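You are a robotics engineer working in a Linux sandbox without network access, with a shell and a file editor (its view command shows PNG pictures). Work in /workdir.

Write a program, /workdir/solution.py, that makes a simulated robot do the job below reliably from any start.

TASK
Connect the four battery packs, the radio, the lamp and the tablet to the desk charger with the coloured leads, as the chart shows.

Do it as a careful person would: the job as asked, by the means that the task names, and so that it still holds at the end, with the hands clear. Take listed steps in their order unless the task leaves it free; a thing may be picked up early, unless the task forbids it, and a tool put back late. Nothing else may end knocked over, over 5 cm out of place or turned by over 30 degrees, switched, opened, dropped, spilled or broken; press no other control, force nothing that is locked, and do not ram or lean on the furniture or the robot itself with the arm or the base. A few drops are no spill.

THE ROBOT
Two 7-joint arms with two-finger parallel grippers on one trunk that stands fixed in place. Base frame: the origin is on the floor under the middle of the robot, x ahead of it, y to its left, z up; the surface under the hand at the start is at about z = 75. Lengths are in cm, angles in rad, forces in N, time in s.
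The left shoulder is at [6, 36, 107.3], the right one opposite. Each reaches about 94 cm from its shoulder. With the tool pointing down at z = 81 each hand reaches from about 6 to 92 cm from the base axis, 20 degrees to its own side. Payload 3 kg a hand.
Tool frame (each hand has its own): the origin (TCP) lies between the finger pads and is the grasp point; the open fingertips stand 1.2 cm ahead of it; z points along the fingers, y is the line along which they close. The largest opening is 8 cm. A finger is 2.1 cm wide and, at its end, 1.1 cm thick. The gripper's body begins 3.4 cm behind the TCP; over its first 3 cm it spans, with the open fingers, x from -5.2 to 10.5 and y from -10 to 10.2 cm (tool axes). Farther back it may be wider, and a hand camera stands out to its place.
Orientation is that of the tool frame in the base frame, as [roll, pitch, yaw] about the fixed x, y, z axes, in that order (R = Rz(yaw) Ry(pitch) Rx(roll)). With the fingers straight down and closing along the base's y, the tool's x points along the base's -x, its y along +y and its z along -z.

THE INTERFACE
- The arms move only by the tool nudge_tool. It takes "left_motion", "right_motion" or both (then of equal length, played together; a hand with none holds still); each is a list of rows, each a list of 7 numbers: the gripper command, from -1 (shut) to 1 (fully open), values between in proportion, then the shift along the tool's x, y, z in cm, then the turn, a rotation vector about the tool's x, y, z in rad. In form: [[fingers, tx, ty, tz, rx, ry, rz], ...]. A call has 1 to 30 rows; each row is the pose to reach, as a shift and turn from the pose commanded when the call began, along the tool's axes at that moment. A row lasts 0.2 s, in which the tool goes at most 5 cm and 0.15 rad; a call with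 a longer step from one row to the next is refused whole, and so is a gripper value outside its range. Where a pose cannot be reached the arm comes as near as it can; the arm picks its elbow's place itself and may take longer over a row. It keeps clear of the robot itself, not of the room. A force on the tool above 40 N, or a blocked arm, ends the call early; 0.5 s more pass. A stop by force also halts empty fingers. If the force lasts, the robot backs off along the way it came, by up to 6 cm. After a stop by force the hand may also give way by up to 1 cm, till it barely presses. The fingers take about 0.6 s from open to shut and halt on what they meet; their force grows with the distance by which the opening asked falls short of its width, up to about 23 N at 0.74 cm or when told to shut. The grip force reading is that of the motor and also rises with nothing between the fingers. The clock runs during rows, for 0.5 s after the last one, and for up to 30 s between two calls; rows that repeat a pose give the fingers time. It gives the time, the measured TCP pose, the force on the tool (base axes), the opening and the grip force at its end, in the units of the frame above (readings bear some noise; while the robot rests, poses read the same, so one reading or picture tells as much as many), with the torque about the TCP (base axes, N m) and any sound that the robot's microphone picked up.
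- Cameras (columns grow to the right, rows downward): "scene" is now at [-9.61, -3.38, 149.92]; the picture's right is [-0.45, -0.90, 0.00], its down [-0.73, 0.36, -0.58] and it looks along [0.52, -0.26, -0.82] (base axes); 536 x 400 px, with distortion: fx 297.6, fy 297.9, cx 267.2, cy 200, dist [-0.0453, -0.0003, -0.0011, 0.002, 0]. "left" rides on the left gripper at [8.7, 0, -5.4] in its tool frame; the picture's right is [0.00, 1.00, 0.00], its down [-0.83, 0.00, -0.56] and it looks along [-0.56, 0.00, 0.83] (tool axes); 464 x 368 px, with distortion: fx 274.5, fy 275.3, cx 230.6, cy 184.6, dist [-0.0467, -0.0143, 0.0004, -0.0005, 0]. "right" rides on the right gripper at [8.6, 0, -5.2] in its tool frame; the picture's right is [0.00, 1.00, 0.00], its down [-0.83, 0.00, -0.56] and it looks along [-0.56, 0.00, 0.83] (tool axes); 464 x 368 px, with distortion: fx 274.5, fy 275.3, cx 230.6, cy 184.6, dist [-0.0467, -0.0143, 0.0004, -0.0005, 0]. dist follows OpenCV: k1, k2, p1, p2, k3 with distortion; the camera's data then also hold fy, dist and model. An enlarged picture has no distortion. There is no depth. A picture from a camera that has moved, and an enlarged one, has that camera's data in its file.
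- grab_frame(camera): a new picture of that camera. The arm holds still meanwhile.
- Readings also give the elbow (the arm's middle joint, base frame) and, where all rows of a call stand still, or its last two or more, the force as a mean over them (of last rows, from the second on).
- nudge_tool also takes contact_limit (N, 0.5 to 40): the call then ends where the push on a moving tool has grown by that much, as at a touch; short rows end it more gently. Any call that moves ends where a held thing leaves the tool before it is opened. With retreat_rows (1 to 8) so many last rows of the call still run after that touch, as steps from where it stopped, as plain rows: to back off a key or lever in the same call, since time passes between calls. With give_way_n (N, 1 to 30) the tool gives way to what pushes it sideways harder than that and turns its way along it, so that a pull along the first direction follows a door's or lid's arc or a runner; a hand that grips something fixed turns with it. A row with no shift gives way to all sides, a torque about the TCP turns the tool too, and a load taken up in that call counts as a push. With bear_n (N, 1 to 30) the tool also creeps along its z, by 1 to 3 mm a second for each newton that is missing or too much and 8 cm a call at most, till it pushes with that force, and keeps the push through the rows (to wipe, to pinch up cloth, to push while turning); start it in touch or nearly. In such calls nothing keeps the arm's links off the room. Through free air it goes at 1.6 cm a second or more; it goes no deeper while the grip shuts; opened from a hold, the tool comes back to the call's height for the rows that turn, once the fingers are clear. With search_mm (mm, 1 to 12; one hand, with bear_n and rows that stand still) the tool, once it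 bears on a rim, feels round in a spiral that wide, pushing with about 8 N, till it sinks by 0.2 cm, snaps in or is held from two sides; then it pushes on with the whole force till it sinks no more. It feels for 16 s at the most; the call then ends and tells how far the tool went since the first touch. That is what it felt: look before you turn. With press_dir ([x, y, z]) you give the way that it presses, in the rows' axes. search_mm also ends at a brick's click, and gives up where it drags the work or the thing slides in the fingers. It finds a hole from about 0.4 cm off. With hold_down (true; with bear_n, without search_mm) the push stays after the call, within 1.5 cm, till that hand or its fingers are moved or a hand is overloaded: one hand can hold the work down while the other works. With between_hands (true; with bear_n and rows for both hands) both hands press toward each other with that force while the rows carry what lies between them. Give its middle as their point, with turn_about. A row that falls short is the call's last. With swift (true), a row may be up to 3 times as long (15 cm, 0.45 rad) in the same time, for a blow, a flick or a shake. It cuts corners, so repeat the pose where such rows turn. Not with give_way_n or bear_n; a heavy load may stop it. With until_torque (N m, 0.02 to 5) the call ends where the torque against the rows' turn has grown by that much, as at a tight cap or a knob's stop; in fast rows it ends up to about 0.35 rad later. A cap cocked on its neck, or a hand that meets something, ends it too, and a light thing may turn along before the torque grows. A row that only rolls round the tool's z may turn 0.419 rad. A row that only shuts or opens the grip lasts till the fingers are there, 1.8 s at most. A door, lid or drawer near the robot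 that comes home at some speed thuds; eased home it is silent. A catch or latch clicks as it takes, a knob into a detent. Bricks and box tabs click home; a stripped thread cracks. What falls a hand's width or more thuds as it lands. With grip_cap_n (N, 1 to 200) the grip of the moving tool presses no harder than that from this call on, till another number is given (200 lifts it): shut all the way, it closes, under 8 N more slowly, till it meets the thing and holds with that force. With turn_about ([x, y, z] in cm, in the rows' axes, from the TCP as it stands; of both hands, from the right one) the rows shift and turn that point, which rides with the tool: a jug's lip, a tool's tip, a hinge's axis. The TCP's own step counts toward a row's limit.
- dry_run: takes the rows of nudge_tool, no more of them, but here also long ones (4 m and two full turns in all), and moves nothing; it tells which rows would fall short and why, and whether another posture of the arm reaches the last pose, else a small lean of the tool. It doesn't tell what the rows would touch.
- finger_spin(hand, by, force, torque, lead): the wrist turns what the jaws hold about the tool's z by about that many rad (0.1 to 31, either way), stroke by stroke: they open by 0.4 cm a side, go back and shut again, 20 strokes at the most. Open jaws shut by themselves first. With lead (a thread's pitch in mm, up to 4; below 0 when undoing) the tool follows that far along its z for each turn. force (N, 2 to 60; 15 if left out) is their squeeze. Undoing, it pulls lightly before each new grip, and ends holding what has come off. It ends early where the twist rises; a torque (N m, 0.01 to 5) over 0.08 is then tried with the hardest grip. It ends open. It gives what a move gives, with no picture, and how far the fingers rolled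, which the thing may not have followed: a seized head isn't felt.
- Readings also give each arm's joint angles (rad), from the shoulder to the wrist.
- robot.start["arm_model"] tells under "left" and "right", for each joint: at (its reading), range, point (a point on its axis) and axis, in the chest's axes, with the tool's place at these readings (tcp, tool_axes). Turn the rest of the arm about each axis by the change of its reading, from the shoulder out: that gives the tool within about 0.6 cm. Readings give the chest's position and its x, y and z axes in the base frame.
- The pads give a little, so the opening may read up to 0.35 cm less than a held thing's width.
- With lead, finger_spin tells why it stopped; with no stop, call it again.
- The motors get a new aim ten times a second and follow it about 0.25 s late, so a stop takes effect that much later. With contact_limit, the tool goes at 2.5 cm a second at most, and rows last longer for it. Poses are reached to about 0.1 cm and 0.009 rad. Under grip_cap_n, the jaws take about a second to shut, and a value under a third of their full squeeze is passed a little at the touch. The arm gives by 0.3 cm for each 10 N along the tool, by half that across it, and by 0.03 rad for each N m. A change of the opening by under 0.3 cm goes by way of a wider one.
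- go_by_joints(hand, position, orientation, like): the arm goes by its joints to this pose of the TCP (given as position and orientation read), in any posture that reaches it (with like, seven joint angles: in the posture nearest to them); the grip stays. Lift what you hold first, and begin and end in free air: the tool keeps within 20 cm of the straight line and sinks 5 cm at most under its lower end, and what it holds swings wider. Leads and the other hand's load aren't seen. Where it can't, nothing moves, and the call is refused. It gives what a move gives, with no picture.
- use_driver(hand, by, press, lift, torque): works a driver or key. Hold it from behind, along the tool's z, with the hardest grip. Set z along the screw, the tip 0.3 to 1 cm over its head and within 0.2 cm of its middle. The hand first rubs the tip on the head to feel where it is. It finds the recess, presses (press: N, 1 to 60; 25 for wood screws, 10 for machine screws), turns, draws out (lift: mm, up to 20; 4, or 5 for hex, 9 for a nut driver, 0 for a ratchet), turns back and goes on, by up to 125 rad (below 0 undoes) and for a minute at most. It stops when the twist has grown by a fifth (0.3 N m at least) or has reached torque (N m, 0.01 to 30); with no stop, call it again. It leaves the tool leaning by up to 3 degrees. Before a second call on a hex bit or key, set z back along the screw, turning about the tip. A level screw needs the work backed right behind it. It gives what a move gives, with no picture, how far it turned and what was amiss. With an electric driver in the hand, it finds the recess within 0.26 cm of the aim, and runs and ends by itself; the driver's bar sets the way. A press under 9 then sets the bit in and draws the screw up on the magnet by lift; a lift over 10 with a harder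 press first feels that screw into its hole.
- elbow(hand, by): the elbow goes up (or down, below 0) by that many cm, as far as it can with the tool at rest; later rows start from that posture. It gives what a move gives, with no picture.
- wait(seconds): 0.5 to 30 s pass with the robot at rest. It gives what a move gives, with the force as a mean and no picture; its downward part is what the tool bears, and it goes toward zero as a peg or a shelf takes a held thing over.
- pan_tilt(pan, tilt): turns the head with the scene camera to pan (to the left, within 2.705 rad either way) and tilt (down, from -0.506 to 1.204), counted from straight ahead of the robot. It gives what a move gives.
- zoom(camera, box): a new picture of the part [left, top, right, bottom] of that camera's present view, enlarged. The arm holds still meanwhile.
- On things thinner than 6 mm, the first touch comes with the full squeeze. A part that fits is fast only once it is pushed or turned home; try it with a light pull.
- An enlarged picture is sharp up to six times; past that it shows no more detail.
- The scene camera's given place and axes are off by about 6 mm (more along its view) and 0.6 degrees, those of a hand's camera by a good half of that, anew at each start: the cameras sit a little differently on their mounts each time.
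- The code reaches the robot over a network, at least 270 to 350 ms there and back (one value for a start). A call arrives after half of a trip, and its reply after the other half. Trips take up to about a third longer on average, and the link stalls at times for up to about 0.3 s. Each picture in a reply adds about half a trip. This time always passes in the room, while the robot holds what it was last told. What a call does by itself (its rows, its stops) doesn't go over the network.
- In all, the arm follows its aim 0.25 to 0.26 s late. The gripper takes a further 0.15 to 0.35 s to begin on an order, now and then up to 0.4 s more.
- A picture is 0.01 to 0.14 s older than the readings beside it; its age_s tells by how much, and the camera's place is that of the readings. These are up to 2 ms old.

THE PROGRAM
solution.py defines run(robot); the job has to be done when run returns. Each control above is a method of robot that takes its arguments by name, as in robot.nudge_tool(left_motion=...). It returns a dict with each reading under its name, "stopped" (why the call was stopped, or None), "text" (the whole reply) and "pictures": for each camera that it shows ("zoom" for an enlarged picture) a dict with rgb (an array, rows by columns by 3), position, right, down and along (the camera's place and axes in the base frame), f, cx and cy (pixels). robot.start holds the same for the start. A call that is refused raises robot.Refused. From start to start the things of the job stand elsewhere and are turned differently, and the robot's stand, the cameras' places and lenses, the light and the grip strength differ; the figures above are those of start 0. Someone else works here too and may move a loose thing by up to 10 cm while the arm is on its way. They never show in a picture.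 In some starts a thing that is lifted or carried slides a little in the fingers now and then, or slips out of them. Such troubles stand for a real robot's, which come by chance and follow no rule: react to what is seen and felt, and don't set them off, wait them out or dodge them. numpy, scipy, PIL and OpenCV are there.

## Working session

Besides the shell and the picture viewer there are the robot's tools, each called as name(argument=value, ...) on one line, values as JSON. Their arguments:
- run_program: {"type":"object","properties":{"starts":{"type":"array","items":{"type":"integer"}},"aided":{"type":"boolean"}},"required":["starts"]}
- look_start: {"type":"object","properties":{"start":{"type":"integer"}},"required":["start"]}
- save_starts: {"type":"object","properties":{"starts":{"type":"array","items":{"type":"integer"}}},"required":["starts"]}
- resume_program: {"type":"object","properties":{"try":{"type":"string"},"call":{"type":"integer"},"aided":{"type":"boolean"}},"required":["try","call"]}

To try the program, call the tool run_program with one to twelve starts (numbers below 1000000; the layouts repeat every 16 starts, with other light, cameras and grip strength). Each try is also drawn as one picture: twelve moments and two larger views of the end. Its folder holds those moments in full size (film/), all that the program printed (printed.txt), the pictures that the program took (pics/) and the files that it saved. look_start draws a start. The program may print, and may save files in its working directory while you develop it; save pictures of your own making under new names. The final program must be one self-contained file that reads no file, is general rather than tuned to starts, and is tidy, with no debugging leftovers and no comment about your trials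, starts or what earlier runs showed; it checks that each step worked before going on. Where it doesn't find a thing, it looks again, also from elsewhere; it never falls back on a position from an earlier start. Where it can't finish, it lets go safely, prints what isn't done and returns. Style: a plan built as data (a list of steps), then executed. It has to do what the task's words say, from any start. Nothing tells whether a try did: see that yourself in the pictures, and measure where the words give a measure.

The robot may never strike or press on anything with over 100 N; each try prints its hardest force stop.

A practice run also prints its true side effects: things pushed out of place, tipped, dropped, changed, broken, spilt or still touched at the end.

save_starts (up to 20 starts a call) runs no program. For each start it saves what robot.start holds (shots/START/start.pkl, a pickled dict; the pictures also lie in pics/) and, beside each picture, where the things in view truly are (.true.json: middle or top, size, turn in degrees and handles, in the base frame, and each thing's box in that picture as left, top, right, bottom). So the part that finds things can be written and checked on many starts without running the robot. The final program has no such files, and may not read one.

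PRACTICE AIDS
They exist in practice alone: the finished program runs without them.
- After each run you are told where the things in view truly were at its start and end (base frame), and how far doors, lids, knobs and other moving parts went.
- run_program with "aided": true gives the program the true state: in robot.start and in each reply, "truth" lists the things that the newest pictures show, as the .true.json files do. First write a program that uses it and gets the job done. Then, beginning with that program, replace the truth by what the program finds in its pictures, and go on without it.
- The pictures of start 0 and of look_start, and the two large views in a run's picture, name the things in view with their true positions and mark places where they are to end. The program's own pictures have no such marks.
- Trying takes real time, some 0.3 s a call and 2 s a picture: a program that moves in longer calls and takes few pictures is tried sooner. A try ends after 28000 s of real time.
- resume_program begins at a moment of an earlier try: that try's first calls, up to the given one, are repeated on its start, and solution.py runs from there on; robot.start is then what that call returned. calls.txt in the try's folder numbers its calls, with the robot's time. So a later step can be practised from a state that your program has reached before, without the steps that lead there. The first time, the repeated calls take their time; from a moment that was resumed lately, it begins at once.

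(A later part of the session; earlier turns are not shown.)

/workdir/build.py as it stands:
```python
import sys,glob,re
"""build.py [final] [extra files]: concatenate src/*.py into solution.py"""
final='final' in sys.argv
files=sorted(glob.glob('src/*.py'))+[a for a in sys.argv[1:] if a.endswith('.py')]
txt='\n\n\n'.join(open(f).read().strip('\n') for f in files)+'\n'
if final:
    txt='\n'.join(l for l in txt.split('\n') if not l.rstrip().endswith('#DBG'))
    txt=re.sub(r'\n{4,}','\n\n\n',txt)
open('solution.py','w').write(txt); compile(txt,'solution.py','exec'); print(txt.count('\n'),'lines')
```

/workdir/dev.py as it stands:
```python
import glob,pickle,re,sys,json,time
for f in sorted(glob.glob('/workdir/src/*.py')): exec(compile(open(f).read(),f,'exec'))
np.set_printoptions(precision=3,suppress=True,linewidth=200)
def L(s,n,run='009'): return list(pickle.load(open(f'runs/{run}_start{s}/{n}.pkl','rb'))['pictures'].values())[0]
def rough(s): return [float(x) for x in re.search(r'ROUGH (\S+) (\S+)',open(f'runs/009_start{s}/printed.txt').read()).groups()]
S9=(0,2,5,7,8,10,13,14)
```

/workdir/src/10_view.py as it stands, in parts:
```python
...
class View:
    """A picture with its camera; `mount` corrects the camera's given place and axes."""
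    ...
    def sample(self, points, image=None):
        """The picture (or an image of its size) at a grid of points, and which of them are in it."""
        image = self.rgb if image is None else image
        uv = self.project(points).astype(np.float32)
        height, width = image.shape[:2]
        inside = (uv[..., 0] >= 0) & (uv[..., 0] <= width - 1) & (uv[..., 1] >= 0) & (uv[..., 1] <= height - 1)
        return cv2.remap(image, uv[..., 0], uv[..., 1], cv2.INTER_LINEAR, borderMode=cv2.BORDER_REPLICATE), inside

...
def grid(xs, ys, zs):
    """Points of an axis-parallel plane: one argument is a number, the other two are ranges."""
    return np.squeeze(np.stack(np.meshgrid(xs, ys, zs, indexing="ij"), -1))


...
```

```bash
cd /workdir && for f in src/20_sockets.py src/25_survey.py src/30_plugs.py; do echo "=== $f"; cat $f; done
```

```text
=== src/20_sockets.py
# ---------------------------------------------------------------- sockets

SOCKET_OPENINGS = {"round": (0.62, 0.62), "flat": (1.32, 0.54), "small": (0.93, 0.37)}
FACE_STEP = 0.025


def socket_filters(kind):
    """Averaging kernels for the four sides of a socket's light rim and three parts of its dark inside."""
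    width, height = SOCKET_OPENINGS[kind]
    y, z = np.meshgrid(np.arange(-36, 37) * FACE_STEP, np.arange(-20, 21) * FACE_STEP, indexing="ij")
    if kind == "round":
        outside, sideways = np.hypot(y, z) - width / 2, np.abs(y) > np.abs(z)
    else:
        beyond_y, beyond_z = np.abs(y) - width / 2, np.abs(z) - height / 2
        outside, sideways = np.maximum(beyond_y, beyond_z), beyond_y > beyond_z
    rim, inside = (outside > 0.01) & (outside < 0.09), outside < -0.06
    third = (width - 0.12) / 6
    rims = [rim & sideways & (y > 0), rim & sideways & (y < 0), rim & ~sideways & (z > 0), rim & ~sideways & (z < 0)]
    insides = [inside & (y > third), inside & (y < -third), inside & (np.abs(y) <= third)]
    edge = np.exp(-((outside - 0.05) / 0.04) ** 2) - np.exp(-((outside + 0.05) / 0.04) ** 2)
    return [[(m / m.sum()).astype(np.float32) for m in part] for part in (rims, insides)] + [edge - edge.mean()]


def spot_sockets(view, face_x, y_range, z_range):
    """The sockets that one picture shows on the upright plane through the devices' faces."""
    ys, zs = np.arange(*y_range, FACE_STEP), np.arange(*z_range, FACE_STEP)
    face, seen = view.sample(grid(face_x, ys, zs))
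    seen = ndimage.minimum_filter(seen, (73, 41), mode="constant")
    light = np.log(face.mean(-1) + 6)
    found = []
    for kind in SOCKET_OPENINGS:
        rims, insides, edge = socket_filters(kind)
        score = (np.min([cv2.filter2D(light, -1, k) for k in rims], 0)
                 - np.max([cv2.filter2D(light, -1, k) for k in insides], 0)) * seen
        sharp = cv2.filter2D(light, -1, edge.astype(np.float32))
        for i, j in peaks(score, 0.18, 25):
            near = sharp[i - 4:i + 5, j - 4:j + 5]
            di, dj = ndimage.center_of_mass(np.maximum(near - 0.8 * near.max(), 0) + 1e-9)
            point = np.array([face_x, ys[i] + (di - 4) * FACE_STEP, zs[j] + (dj - 4) * FACE_STEP])
            around = np.concatenate([face[i - 36:i - 30, j - 8:j + 9], face[i + 31:i + 37, j - 8:j + 9]])
            found.append({"kind": kind, "score": score[i, j], "point": point, "view": view,
                          "pixel": view.project(point), "face": np.median(around, (0, 1))})
    found.sort(key=lambda s: -s["score"])
    return [s for n, s in enumerate(found) if all(np.linalg.norm(s["point"] - t["point"]) > 0.9 for t in found[:n])]
=== src/25_survey.py
def group_sightings(sightings):
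    """Sightings of one socket each, from left to right; all sockets lie at one height."""
    heights, scores = np.array([[s["point"][2], s["score"]] for s in sightings]).T
    row = max(heights, key=lambda z: scores[np.abs(heights - z) < 0.35].sum())
    groups = []
    for sighting in sorted(sightings, key=lambda s: -s["score"]):
        if abs(sighting["point"][2] - row) < 0.7:
            group = next((g for g in groups if abs(g[0]["point"][1] - sighting["point"][1]) < 1.3), None)
            if group is None:
                groups.append([sighting])
            elif group[0]["kind"] == sighting["kind"]:
                group.append(sighting)
    return sorted((g for g in groups if len(g) > 1 and g[0]["score"] > 0.28), key=lambda g: -g[0]["point"][1])


def calibrate(groups, mount):
    """The camera's mount and the sockets' places that explain all sightings best."""
    by_view = {}
    for number, group in enumerate(groups):
        for sighting in group:
            by_view.setdefault(sighting["view"], []).append((number, sighting["pixel"]))

    def misfit(unknowns):
        places = unknowns[6:].reshape(-1, 3)
        parts = [unknowns[:3] / 0.8, unknowns[3:6] / 0.012, (places[:, 0] - places[:, 0].mean()) / 0.1]
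        for view, seen in by_view.items():
            view.set_mount(unknowns[:6])
            points, pixels = places[[n for n, _ in seen]], np.array([p for _, p in seen])
            distance = np.linalg.norm(points - view.position, axis=1)[:, None]
            parts.append(((view.project(points) - pixels) / view.focal * distance).ravel() / 0.02)
        return np.concatenate(parts)

    unknowns = np.r_[mount, np.ravel([np.mean([s["point"] for s in g], 0) for g in groups])]
    scale = np.r_[[0.1] * 3, [0.005] * 3, [0.1] * 3 * len(groups)]
    for loss in ("soft_l1", "cauchy"):
        fit = least_squares(misfit, unknowns, loss=loss, x_scale=scale)
        unknowns = fit.x
    log("calibrate", (unknowns[:6] * [1, 1, 1, 1000, 1000, 1000]), "sd", np.sqrt(np.diag(np.linalg.inv(fit.jac.T @ fit.jac)))[[0, 1, 2, 6, 7, 8]], "res", np.percentile(np.abs(misfit(unknowns)[6 + len(groups):]), [50, 90, 100]) * 0.02)  #DBG
    misfit(unknowns)
    return unknowns[:6], unknowns[6:].reshape(-1, 3)


def name_sockets(groups, places):
    """Names by kind, order and the colour of the face around them; None unless all are there."""
    found = {name: [] for name in ("pack", "port", "usb", "radio", "lamp", "tablet")}
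    faces = [np.median([s["face"] for s in group], 0) for group in groups]
    for group, place, face in zip(groups, places, faces):
        if group[0]["kind"] == "round":
            owner = "pack" if face[2] > 1.5 * face[0] else "port"
        elif group[0]["kind"] == "flat":
            owner = "usb"
        elif face[0] > 1.6 * face[2]:
            owner = "radio"
        else:
            owner = "lamp" if face.mean() < 0.5 * np.max(np.mean(faces, 1)) else "tablet"
        found[owner].append(place)
    log("sockets", {k: len(v) for k, v in found.items()}, [len(g) for g in groups], [round(float(g[0]["score"]), 2) for g in groups])  #DBG
    if [len(owned) for owned in found.values()] != [4, 4, 3, 1, 1, 1]:
        return None
    names = DEVICES[:4] + PORTS + DEVICES[4:]
    return dict(zip(names, (place for owned in found.values() for place in owned)))


def find_packs(view, table):
    """The middle of the blue battery packs' front edge, roughly; None if they aren't in the picture."""
    red, green, blue = np.moveaxis(view.rgb, -1, 0)
    mask = ((blue > 1.5 * red) & (blue > 1.3 * green) & (blue > 35)).astype(np.uint8)
    mask = cv2.morphologyEx(mask, cv2.MORPH_OPEN, np.ones((3, 3)))
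    mask = cv2.morphologyEx(mask, cv2.MORPH_CLOSE, np.ones((9, 9)))
    count, labels, stats, _ = cv2.connectedComponentsWithStats(mask)
    for label in 1 + np.argsort(-stats[1:, cv2.CC_STAT_AREA])[:3]:
        rows, cols = np.nonzero(labels == label)
        points = view.on_plane(np.c_[cols, rows], 2, table + 0.5)
        front = np.percentile(points[:, 0], 3)
        right, left = np.percentile(points[points[:, 0] < front + 2.5, 1], [3, 97])
        if 10 < left - right < 16 and rows.min() > 3:
            return np.array([front - 0.3, (left + right) / 2, table])
    return None


# ---------------------------------------------------------------- chart

def chart_row(masks, colours_at):
    """The seven colours of a row from left to right; black takes the place that the others leave."""
    order = sorted(colours_at, key=lambda colour: colours_at[colour][0])
    spots = np.array([colours_at[colour] for colour in order])
    gaps = np.diff(spots[:, 0])
    pitch = np.median(gaps)
    if np.ptp(spots[:, 1]) > 0.8 * pitch or gaps.min() < 0.7 * pitch or gaps.max() > 2.4 * pitch:
        return None
    places = {n + 1: spots[n:n + 2].mean(0) for n in np.nonzero(gaps > 1.5 * pitch)[0]}
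    places = places or {0: spots[0] - (pitch, 0), len(order): spots[-1] + (pitch, 0)}
    darkness = ndimage.uniform_filter(masks["black"], int(pitch))
    dark = {n: ndimage.map_coordinates(darkness, place[:, None], order=0)[0] for n, place in places.items()}
    slot = max(dark, key=dark.get)
    return order[:slot] + ["black"] + order[slot:] if dark[slot] > 0.02 else None


def read_chart(view, middle):
    """{colour: (port, device)} from the chart, whose upper row is the ports and lower row the devices."""
    step = 0.1
    sheet, seen = view.sample(grid(middle[0], middle[1] + np.arange(24, -24, -step), middle[2] + np.arange(14, -12, -step)))
    light = sheet[seen].mean(-1)
    masks = colour_masks(sheet * seen[..., None] + 255.0 * ~seen[..., None],
                         np.median(sheet[seen][light >= np.percentile(light, 70)], 0))
    upper, lower = {}, {}
    for colour in HUES:
        mask = masks[colour] > 0.35
        labels, count = ndimage.label(ndimage.binary_dilation(mask, iterations=12))
        if count == 0:
            return None
        across, down = np.nonzero(mask & (labels == 1 + np.argmax(ndimage.sum(mask, labels, range(1, count + 1)))))
        top, bottom = np.percentile(down, [0.5, 99.5])
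        if (bottom - top) * step < 9:
            return None
        for row, chosen in ((upper, down < top + 2.3 / step), (lower, down > bottom - 3.2 / step)):
            row[colour] = np.array([np.percentile(at[chosen], [4, 96]).mean() for at in (across, down)])
    upper, lower = chart_row(masks, upper), chart_row(masks, lower)
    if upper is None or lower is None or set(upper[:4]) != set(lower[:4]):
        return None
    return {colour: (PORTS[upper.index(colour)], DEVICES[lower.index(colour)]) for colour in COLOURS}
=== src/30_plugs.py
# ---------------------------------------------------------------- plugs

# length, width and height of the body, length of the metal tip
PLUG_SIZES = {"round": (2.4, 1.1, 1.1, 0.9), "flat": (2.3, 1.6, 0.9, 0.95), "small": (2.3, 1.3, 0.9, 0.7)}
BOOT_LENGTH, CABLE_RADIUS, BODY_ROUNDING = 0.95, 0.2, 0.2
MAP_STEP = 0.1


class Plug:
    """A plug's pose: `front` is the middle of its body's front, the first of its `axes` points along the tip."""

    def __init__(self, colour, kind, front, axes, match=0.0):
        self.colour, self.kind, self.front, self.axes, self.match = colour, kind, front, axes, match
        self.length, self.width, self.height, self.tip = PLUG_SIZES[kind]
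        self.yaw = np.arctan2(axes[1, 0], axes[0, 0])
        self.middle = self.point(-self.length / 2)

    def __repr__(self):  #DBG
        return f"{self.colour} {self.kind} {self.front} ypr {Rotation.from_matrix(self.axes).as_euler('ZYX')} m{self.match:.2f}"  #DBG

    def point(self, along):
        return self.front + along * self.axes[:, 0]

    def moved(self, by):
        return Plug(self.colour, self.kind, self.front + self.axes @ by[:3],
                    self.axes @ Rotation.from_rotvec(by[3:]).as_matrix())

    def parts(self):
        """Body, boot and the cable's beginning, each as the points of a convex core and a radius around it."""
        r = BODY_ROUNDING
        body = grid([-r, r - self.length], np.array([-1, 1]) * (self.width / 2 - r), np.array([-1, 1]) * (self.height / 2 - r))
        ring = np.array([[0, np.cos(a), np.sin(a)] for a in np.arange(8) * np.pi / 4])
        boot = np.r_[ring * 0.38 - self.length * FORWARD, ring * 0.26 - (self.length + BOOT_LENGTH) * FORWARD]
        cable = np.outer([-self.length - BOOT_LENGTH, -self.length - BOOT_LENGTH - 1.0], FORWARD)
        return [(self.front + core.reshape(-1, 3) @ self.axes.T, radius)
                for core, radius in ((body, r), (boot, 0.0), (cable, CABLE_RADIUS))]


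def level(yaw):
    return Rotation.from_euler("z", yaw).as_matrix()


def hull_distance(points, corners):
    """Signed distance of plane points from the convex hull of `corners`."""
    hull = cv2.convexHull(corners.astype(np.float32), returnPoints=False)[:, 0]
    start = corners[hull]
    edge = np.roll(start, -1, 0) - start
    dx, dy = points[:, :1] - start[:, 0], points[:, 1:] - start[:, 1]
    along = np.clip((dx * edge[:, 0] + dy * edge[:, 1]) / ((edge ** 2).sum(1) + 1e-9), 0, 1)
    distance = np.sqrt(((dx - along * edge[:, 0]) ** 2 + (dy - along * edge[:, 1]) ** 2).min(1))
    side = dx * edge[:, 1] - dy * edge[:, 0]
    return np.where((side < 0).all(1) | (side > 0).all(1), -distance, distance)


class Outline:
    """What a picture shows around a plug, on a plane that faces the camera."""

    STEP, SOFTNESS = 0.05, 0.16

    def __init__(self, view, plug, reach):
        self.eye, self.centre = view.position, plug.middle
        sight = self.centre - self.eye
        self.sight = sight / np.linalg.norm(sight)
        across = np.cross(view.axes[:, 1], self.sight)
        across /= np.linalg.norm(across)
        self.plane = np.array([across, np.cross(self.sight, across)])
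        span = np.arange(-3.2, 3.2, self.STEP)
        flat = np.stack(np.meshgrid(span, span, indexing="ij"), -1)
        points = self.centre + flat @ self.plane
        own, seen = view.sample(points, view.masks[plug.colour])
        hidden = view.sample(points, view.covered(plug.colour))[0]
        flat = flat.reshape(-1, 2)
        near = (self.distance(plug, flat, 2) < reach) & seen.ravel() & (hidden.ravel() < 0.3)
        self.points, self.own = flat[near], ndimage.gaussian_filter(own, 0.6).ravel()[near]

    def distance(self, plug, points, count=3):
        distances = []
        for core, radius in plug.parts()[:count]:
            rays = core - self.eye
            scale = (self.centre - self.eye) @ self.sight / (rays @ self.sight)
            distances.append(hull_distance(points, rays @ self.plane.T * scale[:, None]) - radius * scale.mean())
        return np.min(distances, 0)

    def expected(self, plug):
        return 0.5 - 0.5 * np.tanh(self.distance(plug, self.points) * 2.5 / self.SOFTNESS)


def fit_plug(guess, views, spread, prior=None):
    """The pose that matches the plug's outline in the pictures best; `spread` is how far `prior` may be off."""
    prior, plug = prior or guess, guess
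    weight = np.sqrt(Outline.SOFTNESS) * Outline.STEP / 0.04
    for reach in (0.6, 0.3):
        outlines = [Outline(view, plug, reach) for view in views]
        if min(len(outline.own) for outline in outlines) < 150:
            return guess.moved(np.zeros(6))

        def misfit(by):
            moved = prior.moved(by)
            return np.concatenate([by / spread] + [(o.expected(moved) - o.own) * weight for o in outlines])

        start = np.r_[prior.axes.T @ (plug.front - prior.front), Rotation.from_matrix(prior.axes.T @ plug.axes).as_rotvec()]
        plug = prior.moved(least_squares(misfit, start, x_scale=0.1, xtol=1e-3, ftol=1e-3, max_nfev=20).x)
    overlaps = [(o.expected(plug), o.own) for o in outlines]
    plug.match = min(np.minimum(*pair).sum() / (np.maximum(*pair).sum() + 1e-6) for pair in overlaps)
    return plug


LYING = np.array([1.0, 1.0, 0.12, 0.08, 0.06, 0.5])


def plug_filters(yaw):
    """Averaging kernels for the two halves of a plug's body, its boot, and the places next to them that it leaves free."""
    span = np.arange(-26, 27) * MAP_STEP
    x, y = np.meshgrid(span, span, indexing="ij")
    along, aside = x * np.cos(yaw) + y * np.sin(yaw), np.abs(y * np.cos(yaw) - x * np.sin(yaw))
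    zones = ((0, 1.0, 0, 0.46), (-1.0, 0, 0, 0.46), (-2.5, -1.4, 0, 0.2), (1.6, 2.3, 0, 0.46), (-2.4, -1.7, 0.55, 0.9))
    masks = [(along > a) & (along <= b) & (aside >= c) & (aside < d) for a, b, c, d in zones]
    return [(mask / mask.sum()).astype(np.float32) for mask in masks]


def find_plugs(view, colour, kinds, area):
    """The plugs of that colour that lie on the table within area = (x range, y range), the best match first."""
    xs, ys = (np.arange(*span, MAP_STEP) for span in area)
    points = grid(xs, ys, TABLE + 0.6)
    own, seen = view.sample(points, view.masks[colour])
    own = np.pad(own * seen, 26)
    filled = np.maximum(own, 0.5 * np.pad(view.sample(points, view.covered(colour))[0] * seen, 26))
    solid = ndimage.uniform_filter(own, 9)
    spots = np.array(np.nonzero((solid > 0.5) & (np.indices(own.shape).sum(0) % 2 == 0))).T
    spots = spots[((spots >= 26) & (spots < np.array(own.shape) - 26)).all(1)][:4000]
    if not len(spots):
        return []
    yaws = np.arange(36) * np.pi / 18
    kernels = np.array([plug_filters(yaw) for yaw in yaws]).reshape(36, 5, -1)
    own, filled = (np.array([image[i - 26:i + 27, j - 26:j + 27].ravel() for i, j in spots]) for image in (own, filled))
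    score = (np.minimum(filled @ kernels[:, 0].T, filled @ kernels[:, 1].T) + 0.4 * filled @ kernels[:, 2].T
             - 0.6 * own @ kernels[:, 3].T - 0.5 * own @ kernels[:, 4].T)
    plugs, tried = [], []
    for n in np.argsort(-score.max(1)):
        middle, yaw = points[tuple(spots[n] - 26)], yaws[score[n].argmax()]
        if score[n].max() < 0.8 or len(tried) == 4:
            break
        if all(np.linalg.norm(middle - other) > 1.1 for other in tried):
            tried.append(middle)
            fits = []
            for kind in kinds:
                length, _, height, _ = PLUG_SIZES[kind]
                front = middle + heading(yaw) * length / 2 + UP * (height / 2 - 0.6)
                fits.append(fit_plug(Plug(colour, kind, front, level(yaw)), [view], LYING))
            log("  cand", round(float(score[n].max()), 2), fits)  #DBG
            plugs.append(max(fits, key=lambda plug: plug.match))
    plugs = sorted((plug for plug in plugs if plug.match > 0.6), key=lambda plug: -plug.match)
    return [p for n, p in enumerate(plugs) if all(np.linalg.norm(p.middle - q.middle) > 0.9 for q in plugs[:n])]
```

```bash
cd /workdir && for f in exp/e1.py exp/e2.py exp/key.py t4.py; do echo "=== $f"; cat $f; done; ls runs; ls shots shots/0 shots/0/pics
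```

```text
=== exp/e1.py
STATIONS = ((0, 0, -0.1, 0.0), (-2, 0.5, 0.4, 0.25), (-10, -0.6, 0.1, -0.2), (-20, 0, 0.45, 0), (-23, 0.7, 0.1, 0.2),
            (-30, -0.7, 0.1, -0.25), (-38, 0.3, 0.3, -0.2), (-50, -0.1, 0.4, -0.15), (-52, -0.6, 0.1, 0), (-56, -0.3, 0.2, -0.25))
def run(robot):
    left, hand = Hand(robot, "left"), Hand(robot, "right")
    left.move(([38, left.position[1], 110], attitude()), [30, 48, 108])
    hand.move(([42, -15, 112], attitude()))
    P = find_packs(hand.picture(), TABLE); log(P); X, Y = P[:2]
    hand.move(([X - 12, Y - 28, 117], attitude(0, 0.4)))
    v = hand.picture(); pickle.dump(v.picture, open("chart.pkl", "wb"))
    log(read_chart(v, np.array([X + 12, Y - 28, 97])))
    views = []
    hand.move(([X - 12, Y, 98], attitude()))
    for y, yaw, pitch, roll in STATIONS:
        T = np.array([X, Y + y, 78.6])
        hand.move(pose_to_see(T, 18, attitude(yaw, pitch, roll), 0.08))
        views.append(hand.picture(T, 22))
    pickle.dump([v.picture for v in views], open("views.pkl", "wb"))
    zr = (76.5, 80.6)
    for it in range(2):
        G = group_sightings([s for v in views for s in spot_sockets(v, X, (Y - 66, Y + 10), zr)])
        hand.mount, P = calibrate(G, hand.mount); X = np.median(P[:, 0]); z = np.median(P[:, 2]); zr = (z - 1, z + 1)
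        S = name_sockets(G, P)
    log(P.T)
    pickle.dump((hand.mount, S), open("cal.pkl", "wb"))
    ty = S["tablet"][1]; ly = S["lamp"][1]
    hand.move(([X - 8, ty + 5, 84], attitude(0, 0.2)), opening=1.2)
    hand.shift([0, -9, 0], step=0.3, contact_limit=3); log("WALL", hand.position[1] - ty)
    hand.move([X - 6, ty + 0.0, 84]) if hand.position[1] < ty - 0.3 else hand.move([X - 6, hand.position[1] + 0.5, 84])
    hand.shift([1.5, 0, -4.4], step=1)
    hand.shift([4, 0, 0], step=0.3, contact_limit=3); log("TABLET", hand.position[0] - X)
    for pitch in (0.35, 0.45, 0.55):
        hand.shift([-3, 0, 0])
        hand.move(([X - 5, ly, 79.7], attitude(0, pitch)), step=2)
        hand.shift([4.5, 0, 0], step=0.3, contact_limit=3); log("LAMP", pitch, hand.position[0] - X)
    hand.shift([-3, 0, 4])
    for pitch in (0.2, 0.55, 0.65):
        hand.move(([X - 3, S["port 1"][1] + 4, 82], attitude(0, pitch)))
        hand.shift([0, 0, -4], step=2)
        hand.shift([0, 0, -2.5], step=0.2, contact_limit=2); log("TABLE", pitch, hand.position[2])
        hand.shift([0, 0, 4])
    hand.move(([X - 12, Y - 28, 105], attitude()))
=== exp/e2.py
X=56.5; RADIO=np.array([X,-41.72,78.6]); TAB=np.array([X,-60.70,78.6]); LAMP=np.array([X,-51.31,78.6])
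def rot(yaw=0,roll=0): return Rotation.from_euler("ZX",[yaw,roll]).as_matrix()
def grasp(hand,C,yaw,pitch,roll=0,back=1.8,opening=2.6,front=1.3):
    F=np.array([*C,75.45])+front*heading(yaw); R=attitude(yaw,pitch,roll)
    P=F-back*heading(yaw)+np.array([-np.sin(yaw),np.cos(yaw),0])*np.tan(roll)*1.1; P[2]=76.5
    hand.move((P+[0,0,9],R),opening=opening); hand.move(P+[0,0,1.6],step=1.5,rest=3)
    hand.shift([0,0,-2.2],step=0.2,contact_limit=3); hand.shift([0,0,0.08],step=.1)
    if roll:
        hand.move(hand.aim[0]-[0,0,(opening-1.3)/2*np.sin(roll)],opening=1.5,rest=3)
    hand.move(hand.aim[0],opening=0,rest=4)
    inh=(hand.rotation.T@(F-hand.position),hand.rotation.T@rot(yaw)); inh[0][1]=0 if not roll else inh[0][1]
    log("grasp",inh[0],hand.width)
    hand.picture(hand.position,6)
    hand.shift([-1,0,5],step=1); hand.picture(hand.position,6)
    return inh
def at(inh,P,Q):
    R=Q@inh[1].T; return P-R@inh[0],R
def insert(hand,inh,S,Q,tag):
    ax=Q[:,0]; tip=S-0.7*ax
    pre=at(inh,tip-[0.8,0,0],Q)
    hand.move(pre,step=1.5,rest=3); hand.aim=hand.position,hand.rotation; hand.move(pre,rest=3)
    hand.shift([2.3,0,0],step=0.15,contact_limit=20); snap=hand.sounds
    d=(hand.position+hand.rotation@inh[0])[0]-X
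    if not snap:
        hand.move(hand.aim[0],rest=2,bear_n=18,search_mm=3,press_dir=[float(v) for v in hand.rotation.T@FORWARD])
    log("RESULT",tag,"direct",snap,round(d,2),"after",hand.sounds,(hand.position+hand.rotation@inh[0]-S))
    return bool(snap or hand.sounds)
def run(robot):
    k=KEY[tuple(robot.start["left_contact_force"])]
    left, hand = Hand(robot, "left"), Hand(robot, "right")
    left.move(([38, left.position[1], 110], attitude()), [30, 48, 108])
    pitch,back={0:(0.45,2.0),1:(0.55,2.0),2:(0.4,2.1),3:(0.5,2.1)}[k]
    inh=grasp(hand,(52.2,-40.0),0,pitch,back=back)
    for roll,yaw in ((0.17,0.17),(0.14,0.21),(0.11,0.25),(0.17,0.23),(0.2,0.15),(0.2,0.23)):
        Q=rot(-yaw,-roll)
        hand.move(at(inh,TAB+[-2.2,2.5,0],Q),step=2,rest=3)
        hand.shift([0,-4,0],step=0.2,contact_limit=4)
        log("ROOM",roll,yaw,(hand.position+hand.rotation@inh[0]+0.7*Q[:,0]-TAB)[1].round(2))
        hand.shift([0,1,0])
        insert(hand,inh,TAB,Q,(k,roll,yaw)); hand.shift([-2.5,0.2,0],step=0.3)
=== exp/key.py
KEY={(-1.2, -0.2, -0.5): 0, (0.4, -0.1, 0.7): 1, (0.1, -0.2, 0.4): 2, (-1.2, 0.4, 0.1): 3, (0.8, -0.5, -0.6): 4, (-0.7, 0.4, 0.3): 5, (0.2, -0.3, 0.3): 6, (-0.9, 0.6, 0.0): 7}
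=== t4.py
from dev import *
def log(*a): pass
import dev; dev.log=log
def draw(v,plugs,k=2):
    im=cv2.resize(np.clip(v.rgb*1.5,0,255).astype(np.uint8)[...,::-1],None,fx=k,fy=k,interpolation=cv2.INTER_CUBIC)
    for p in plugs:
        G=grid([0,-p.length],[-p.width/2,p.width/2],[-p.height/2,p.height/2]).reshape(-1,3)@p.axes.T+p.front
        h=cv2.convexHull(((v.project(G)+.5)*k-.5).round().astype(np.int32)); cv2.polylines(im,[h],True,(255,255,255),1)
        u=(v.project(p.point(1.5))*k).astype(int); cv2.putText(im,f'{p.kind[0]}{p.match:.2f}',(int(u[0])-20,int(u[1])+8),0,.45,(0,255,255),1)
    return im
if __name__=='__main__':
  ims=[]
  for s in (2,5,10,14):
    X,Y=rough(s)
    for n in ('top0','top1','top2'):
        v=View(L(s,n)); area=((X-22,X-.6),(Y-67,Y+11))
        im,ok=v.sample(grid(np.arange(X-20,X-2,.3),np.arange(Y-64,Y+8,.3),75)); v.sort_colours(np.median(im[ok],0))
        t=time.time(); P=[p for c in COLOURS for p in find_plugs(v,c,('flat','small') if c in('green','orange','purple') else ('round',),area)]
        print(s,n,round(time.time()-t,1),len(P),[round(p.match,2) for p in P])
        ims.append(draw(v,P,1.4)[:380])
  cv2.imwrite('view/a.png',np.vstack([np.hstack(ims[i:i+3][::-1]) for i in range(0,12,3)]))
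002_start0
003_start0
004_start0
005_start0
006_start0
007_start0
008_start0
009_start0
009_start10
009_start13
009_start14
009_start2
009_start5
009_start7
009_start8
010_start0
010_start13
010_start3
010_start6
012_start0
012_start112
012_start16
012_start32
012_start48
012_start64
012_start80
012_start96
013_start0
013_start112
013_start16
013_start32
013_start48
013_start64
013_start80
013_start96
014_start0
014_start16
014_start32
014_start48
shots:
0
1
10
11
112
12
13
14
15
16
2
3
32
4
48
5
6
64
7
8
80
9
96

shots/0:
pics
start.pkl

shots/0/pics:
000_left.json
000_left.png
000_left.true.json
000_right.json
000_right.png
000_right.true.json
000_scene.json
000_scene.png
000_scene.true.json
```

View /workdir/start0/pics/000_scene.png

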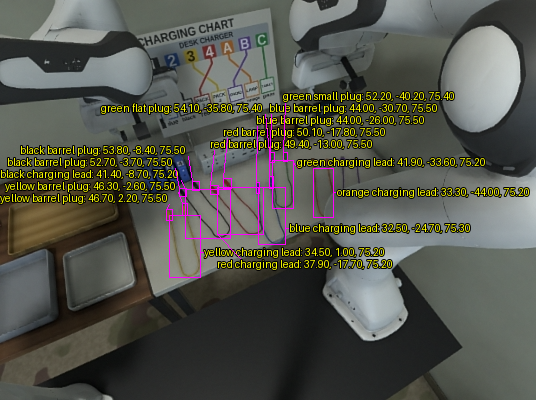

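```bash
cd /workdir && cat mont.py kin.py && ls runs/009_start2 runs/009_start2/pics && python -c "
import json
print(json.dumps(json.load(open('shots/0/pics/000_right.true.json')))[:3000])"
```

```text
import sys,cv2,numpy as np
out,cols,sc=sys.argv[1],int(sys.argv[2]),float(sys.argv[3])
ims=[]
for f in sys.argv[4:]:
    im=cv2.imread(f); im=cv2.resize(im,None,fx=sc,fy=sc,interpolation=cv2.INTER_CUBIC if sc>1 else cv2.INTER_AREA)
    cv2.putText(im,f.split('/')[-1][:-4],(3,14),0,0.5,(0,255,255),1); ims.append(im)
H=max(i.shape[0] for i in ims);W=max(i.shape[1] for i in ims)
ims=[np.pad(i,((0,H-i.shape[0]),(0,W-i.shape[1]),(0,0))) for i in ims]
while len(ims)%cols: ims.append(np.zeros((H,W,3),np.uint8))
cv2.imwrite(out,np.vstack([np.hstack(ims[i:i+cols]) for i in range(0,len(ims),cols)]))
import pickle,numpy as np
from scipy.spatial.transform import Rotation as Rot
from lib0 import ori
M=pickle.load(open('shots/0/start.pkl','rb'))['arm_model']
def fk(h,q):
    m=M[h]; R=np.eye(3); t=np.array([0,0,107.28]); J=[]
    for a,p,d in zip(m['axis'],m['point'],q-np.array(m['at'])):
        a=np.array(a);p=np.array(p); J.append((R@a,R@p+t))
        Q=Rot.from_rotvec(a*d).as_matrix(); t=t+R@(p-Q@p); R=R@Q
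    P=R@np.array(m['tcp'])+t
    return P,R@np.array(m['tool_axes']).T,np.array([np.r_[np.cross(a,P-p),a] for a,p in J]).T
def ik(h,p,R):
    q=np.array(M[h]['at']);W=np.array([1,1,1,30,30,30])
    for i in range(80):
        P,Q,J=fk(h,q); e=np.r_[p-P,Rot.from_matrix(R@Q.T).as_rotvec()]*W
        J=J*W[:,None]; J[:,2]*=0.3
        dq=J.T@np.linalg.solve(J@J.T+1*np.eye(6),e); dq[2]*=.3; q=q+dq/max(1,np.abs(dq).max()/.2)
    return q,np.linalg.norm(e)
if __name__=='__main__':
  for th in (0.25,0.35,0.5,0.6):
    print(th)
    for x in (36,42,48,55,72):
        print(x,[ (lambda q,e:f'{q[3]:.2f}/{q[5]:.2f}'+('!' if e>.1 else ''))(*ik('right',np.array([x,y,76.6 if x<55 else 79.5]),ori(0,th))) for y in (-60,-50,-36,-20,0,12,24)])
runs/009_start2:
calls.txt
chart.pkl
film
film.png
over.pkl
pics
printed.txt
sock0.pkl
sock1.pkl
sock2.pkl
sock3.pkl
sock4.pkl
sock5.pkl
sock6.pkl
solution.py
top0.pkl
top1.pkl
top2.pkl

runs/009_start2/pics:
000_left.json
000_left.png
000_right.json
000_right.png
000_scene.json
000_scene.png
005_right.json
005_right.png
008_right.json
008_right.png
010_right.json
010_right.png
013_right.json
013_right.png
015_right.json
015_right.png
018_zoom.json
018_zoom.png
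020_zoom.json
020_zoom.png
023_zoom.json
023_zoom.png
025_zoom.json
025_zoom.png
028_zoom.json
028_zoom.png
030_zoom.json
030_zoom.png
033_zoom.json
033_zoom.png
{"time_s": 0.0, "things": [{"name": "yellow charging lead", "centre": [34.5, 1.0, 75.2], "corners": [[26.1, 0.2, 75.2], [44.2, -2.4, 75.5], [44.6, 2.4, 75.5], [26.2, 3.5, 75.2]], "top_z": 75.6}, {"name": "yellow barrel plug", "centre": [46.7, 2.2, 75.5], "size": [1.1, 1.1, 4.2], "yaw": -95.0, "tilt": 90, "foot_top_z": [75.0, 76.1]}, {"name": "yellow barrel plug", "centre": [46.3, -2.6, 75.5], "size": [1.1, 1.1, 4.2], "yaw": -95.0, "tilt": 90, "foot_top_z": [75.0, 76.1]}, {"name": "black charging lead", "centre": [41.4, -8.7, 75.2], "corners": [[33.0, -8.5, 75.2], [33.7, -12.1, 75.2], [51.7, -8.9, 75.5], [50.6, -4.2, 75.5]], "top_z": 75.6, "box": [464, 104, 478, 153]}, {"name": "black barrel plug", "centre": [52.7, -3.7, 75.5], "size": [1.1, 1.1, 4.2], "yaw": -77.0, "tilt": 90, "foot_top_z": [75.0, 76.1]}, {"name": "black barrel plug", "centre": [53.8, -8.4, 75.5], "size": [1.1, 1.1, 4.2], "yaw": -77.0, "tilt": 90, "foot_top_z": [75.0, 76.1], "box": [458, 152, 470, 175]}, {"name": "red charging lead", "centre": [37.9, -17.7, 75.2], "corners": [[30.1, -16.9, 75.2], [30.3, -20.9, 75.2], [48.0, -18.2, 75.5], [47.4, -13.5, 75.5]], "top_z": 75.6, "box": [412, -12, 477, 130]}, {"name": "red barrel plug", "centre": [49.4, -13.0, 75.5], "size": [1.1, 1.1, 4.2], "yaw": -79.0, "tilt": 90, "foot_top_z": [75.0, 76.1], "box": [442, 123, 456, 152]}, {"name": "red barrel plug", "centre": [50.1, -17.8, 75.5], "size": [1.1, 1.1, 4.2], "yaw": -80.0, "tilt": 90, "foot_top_z": [75.0, 76.1], "box": [412, 128, 424, 155]}, {"name": "blue charging lead", "centre": [32.5, -24.7, 75.3], "corners": [[24.1, -24.3, 75.2], [42.0, -29.9, 75.5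], [42.0, -25.2, 75.5], [24.8, -21.3, 75.3]], "top_z": 75.6, "box": [347, -17, 454, 88]}, {"name": "blue barrel plug", "centre": [44.0, -26.0, 75.5], "size": [1.1, 1.1, 4.2], "yaw": -111.0, "tilt": 90, "foot_top_z": [75.0, 76.1], "box": [366, 83, 390, 114]}, {"name": "blue barrel plug", "centre": [44.0, -30.7, 75.5], "size": [1.1, 1.1, 4.2], "yaw": -111.0, "tilt": 90, "foot_top_z": [75.0, 76.1], "box": [333, 83, 354, 115]}, {"name": "green charging lead", "centre": [41.9, -33.6, 75.2], "corners": [[33.7, -32.0, 75.2], [50.3, -39.5, 75.4], [52.1, -35.0, 75.4], [35.1, -28.7, 75.2]], "top_z": 75.5, "box": [272, 6, 378, 153]}, {"name": "green flat plug", "centre": [54.1, -35.8, 75.4], "size": [1.6, 0.9, 4.2], "yaw": -111.0, "tilt": 90, "foot_top_z": [75.0, 75.9], "box": [286, 151, 304, 176]}, {"name": "green small plug", "centre": [52.2, -40.2, 75.4], "size": [1.3, 0.9, 4.0], "yaw": -112.0, "tilt": 90, "foot_top_z": [75.0, 75.9], "box": [261, 140, 276, 165]}, {"name": "orange charging lead", "centre": [33.3, -44.0, 75.2], "corners": [[25.2, -41.8, 75.2], [41.2, -50.6, 75.4], [43.3, -46.3, 75.4], [26.4, -38.7, 75.2]], "top_z": 75.5, "box": [193, -20, 287, 93]}]}
```

```bash
cd /workdir && cat > t5.py <<'E'
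from dev import *
ims=[]
for s in S9:
    X,Y=rough(s)
    xs=np.arange(X+10,X-34,-0.09); ys=np.arange(Y+14,Y-70,-0.09)
    acc=0;W=0
    for n in ('top0','top1','top2'):
        v=View(L(s,n)); G=grid(xs,ys,75.5); im,ok=v.sample(G)
        w=ok*np.exp(-((G[...,1]-v.position[1])/6)**2)+1e-30
        acc=acc+im*w[...,None];W=W+w
    im=np.clip(acc/W[...,None]*1.4,0,255).astype(np.uint8)[...,::-1].copy(); cv2.putText(im,str(s),(5,20),0,.7,(0,255,255),2)
    ims.append(im[:488,:932])
cv2.imwrite('view/a.png',np.vstack([np.hstack(ims[i:i+2]) for i in range(0,8,2)]))
E
python t5.py
```

```text
(no output)
```

View /workdir/view/a.png

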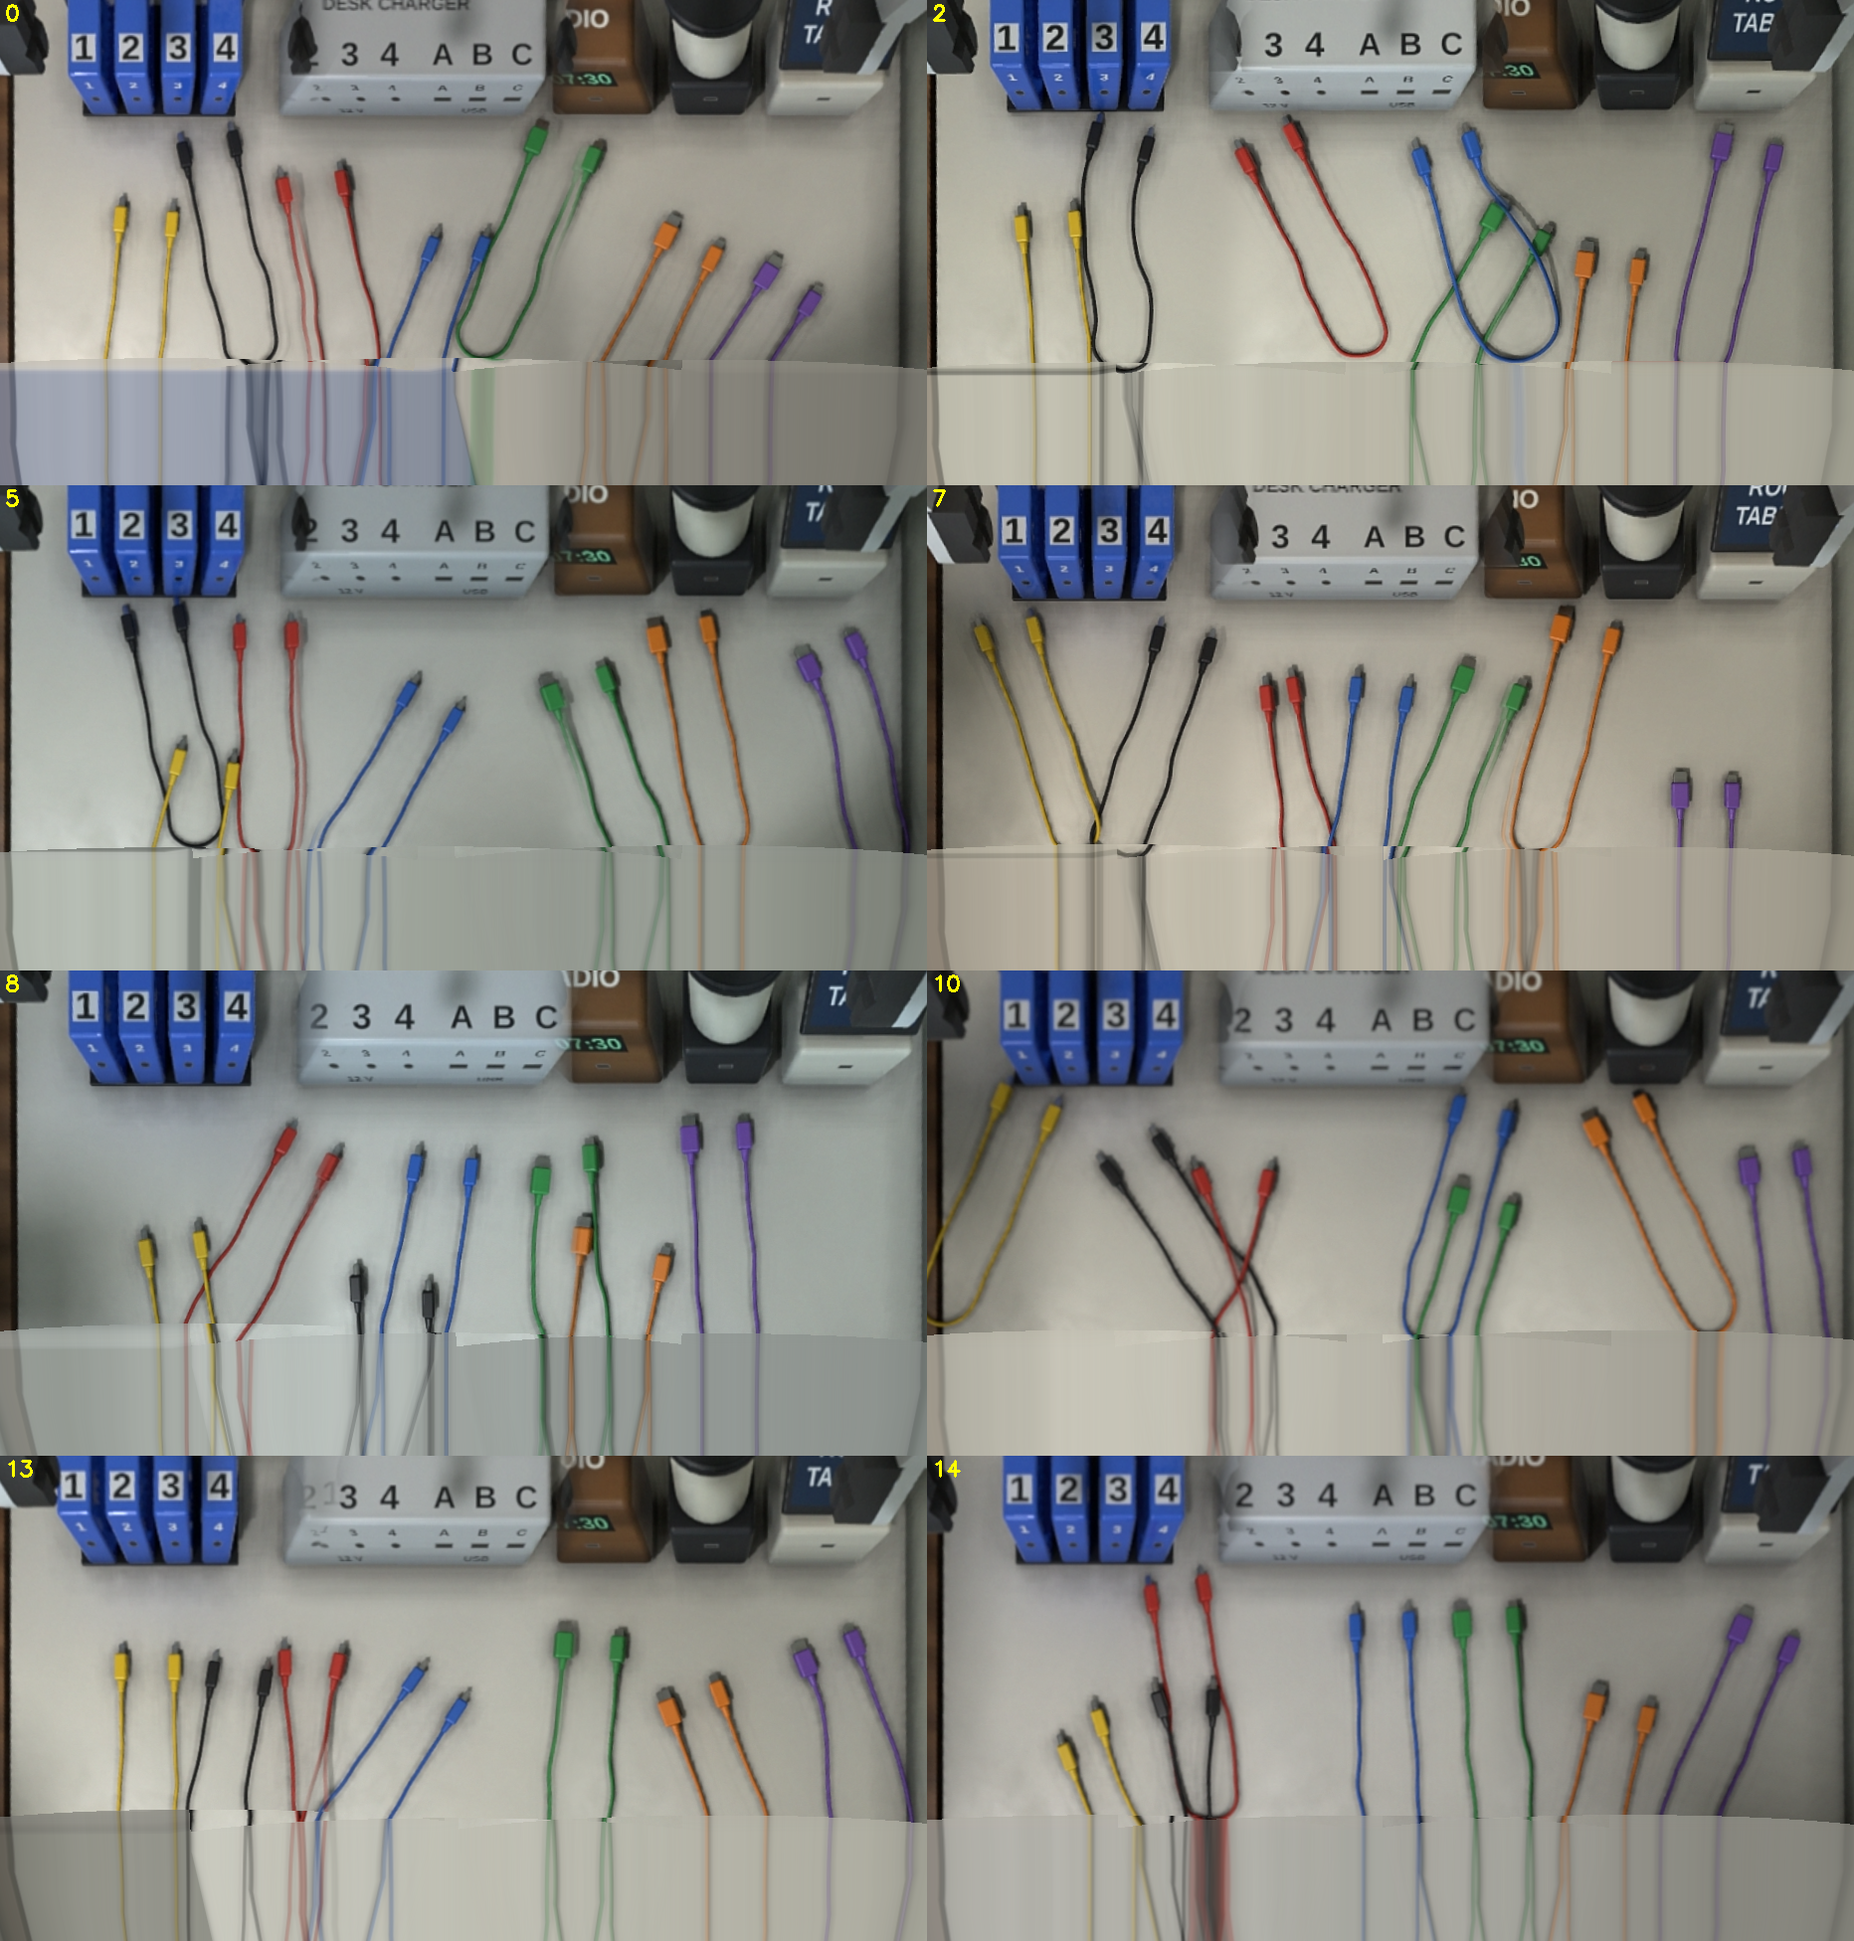

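```bash
cd /workdir && python - <<'E'
s=open('exp/e2.py').read()
s=s.replace("pitch,back={0:(0.45,2.0),1:(0.55,2.0),2:(0.4,2.1),3:(0.5,2.1)}[k]","pitch,back={0:(0.5,2.0),1:(0.55,2.0),2:(0.55,2.2),3:(0.5,2.2)}[k]")
s=s.replace("((0.17,0.17),(0.14,0.21),(0.11,0.25),(0.17,0.23),(0.2,0.15),(0.2,0.23))","((0.12,0.11),(0.14,0.08),(0.09,0.14),(0.06,0.19),(0.14,0.12),(0.16,0.05),(0.10,0.10))")
open('exp/e2.py','w').write(s)
E
python build.py exp/key.py exp/e2.py
```

```text
587 lines
```

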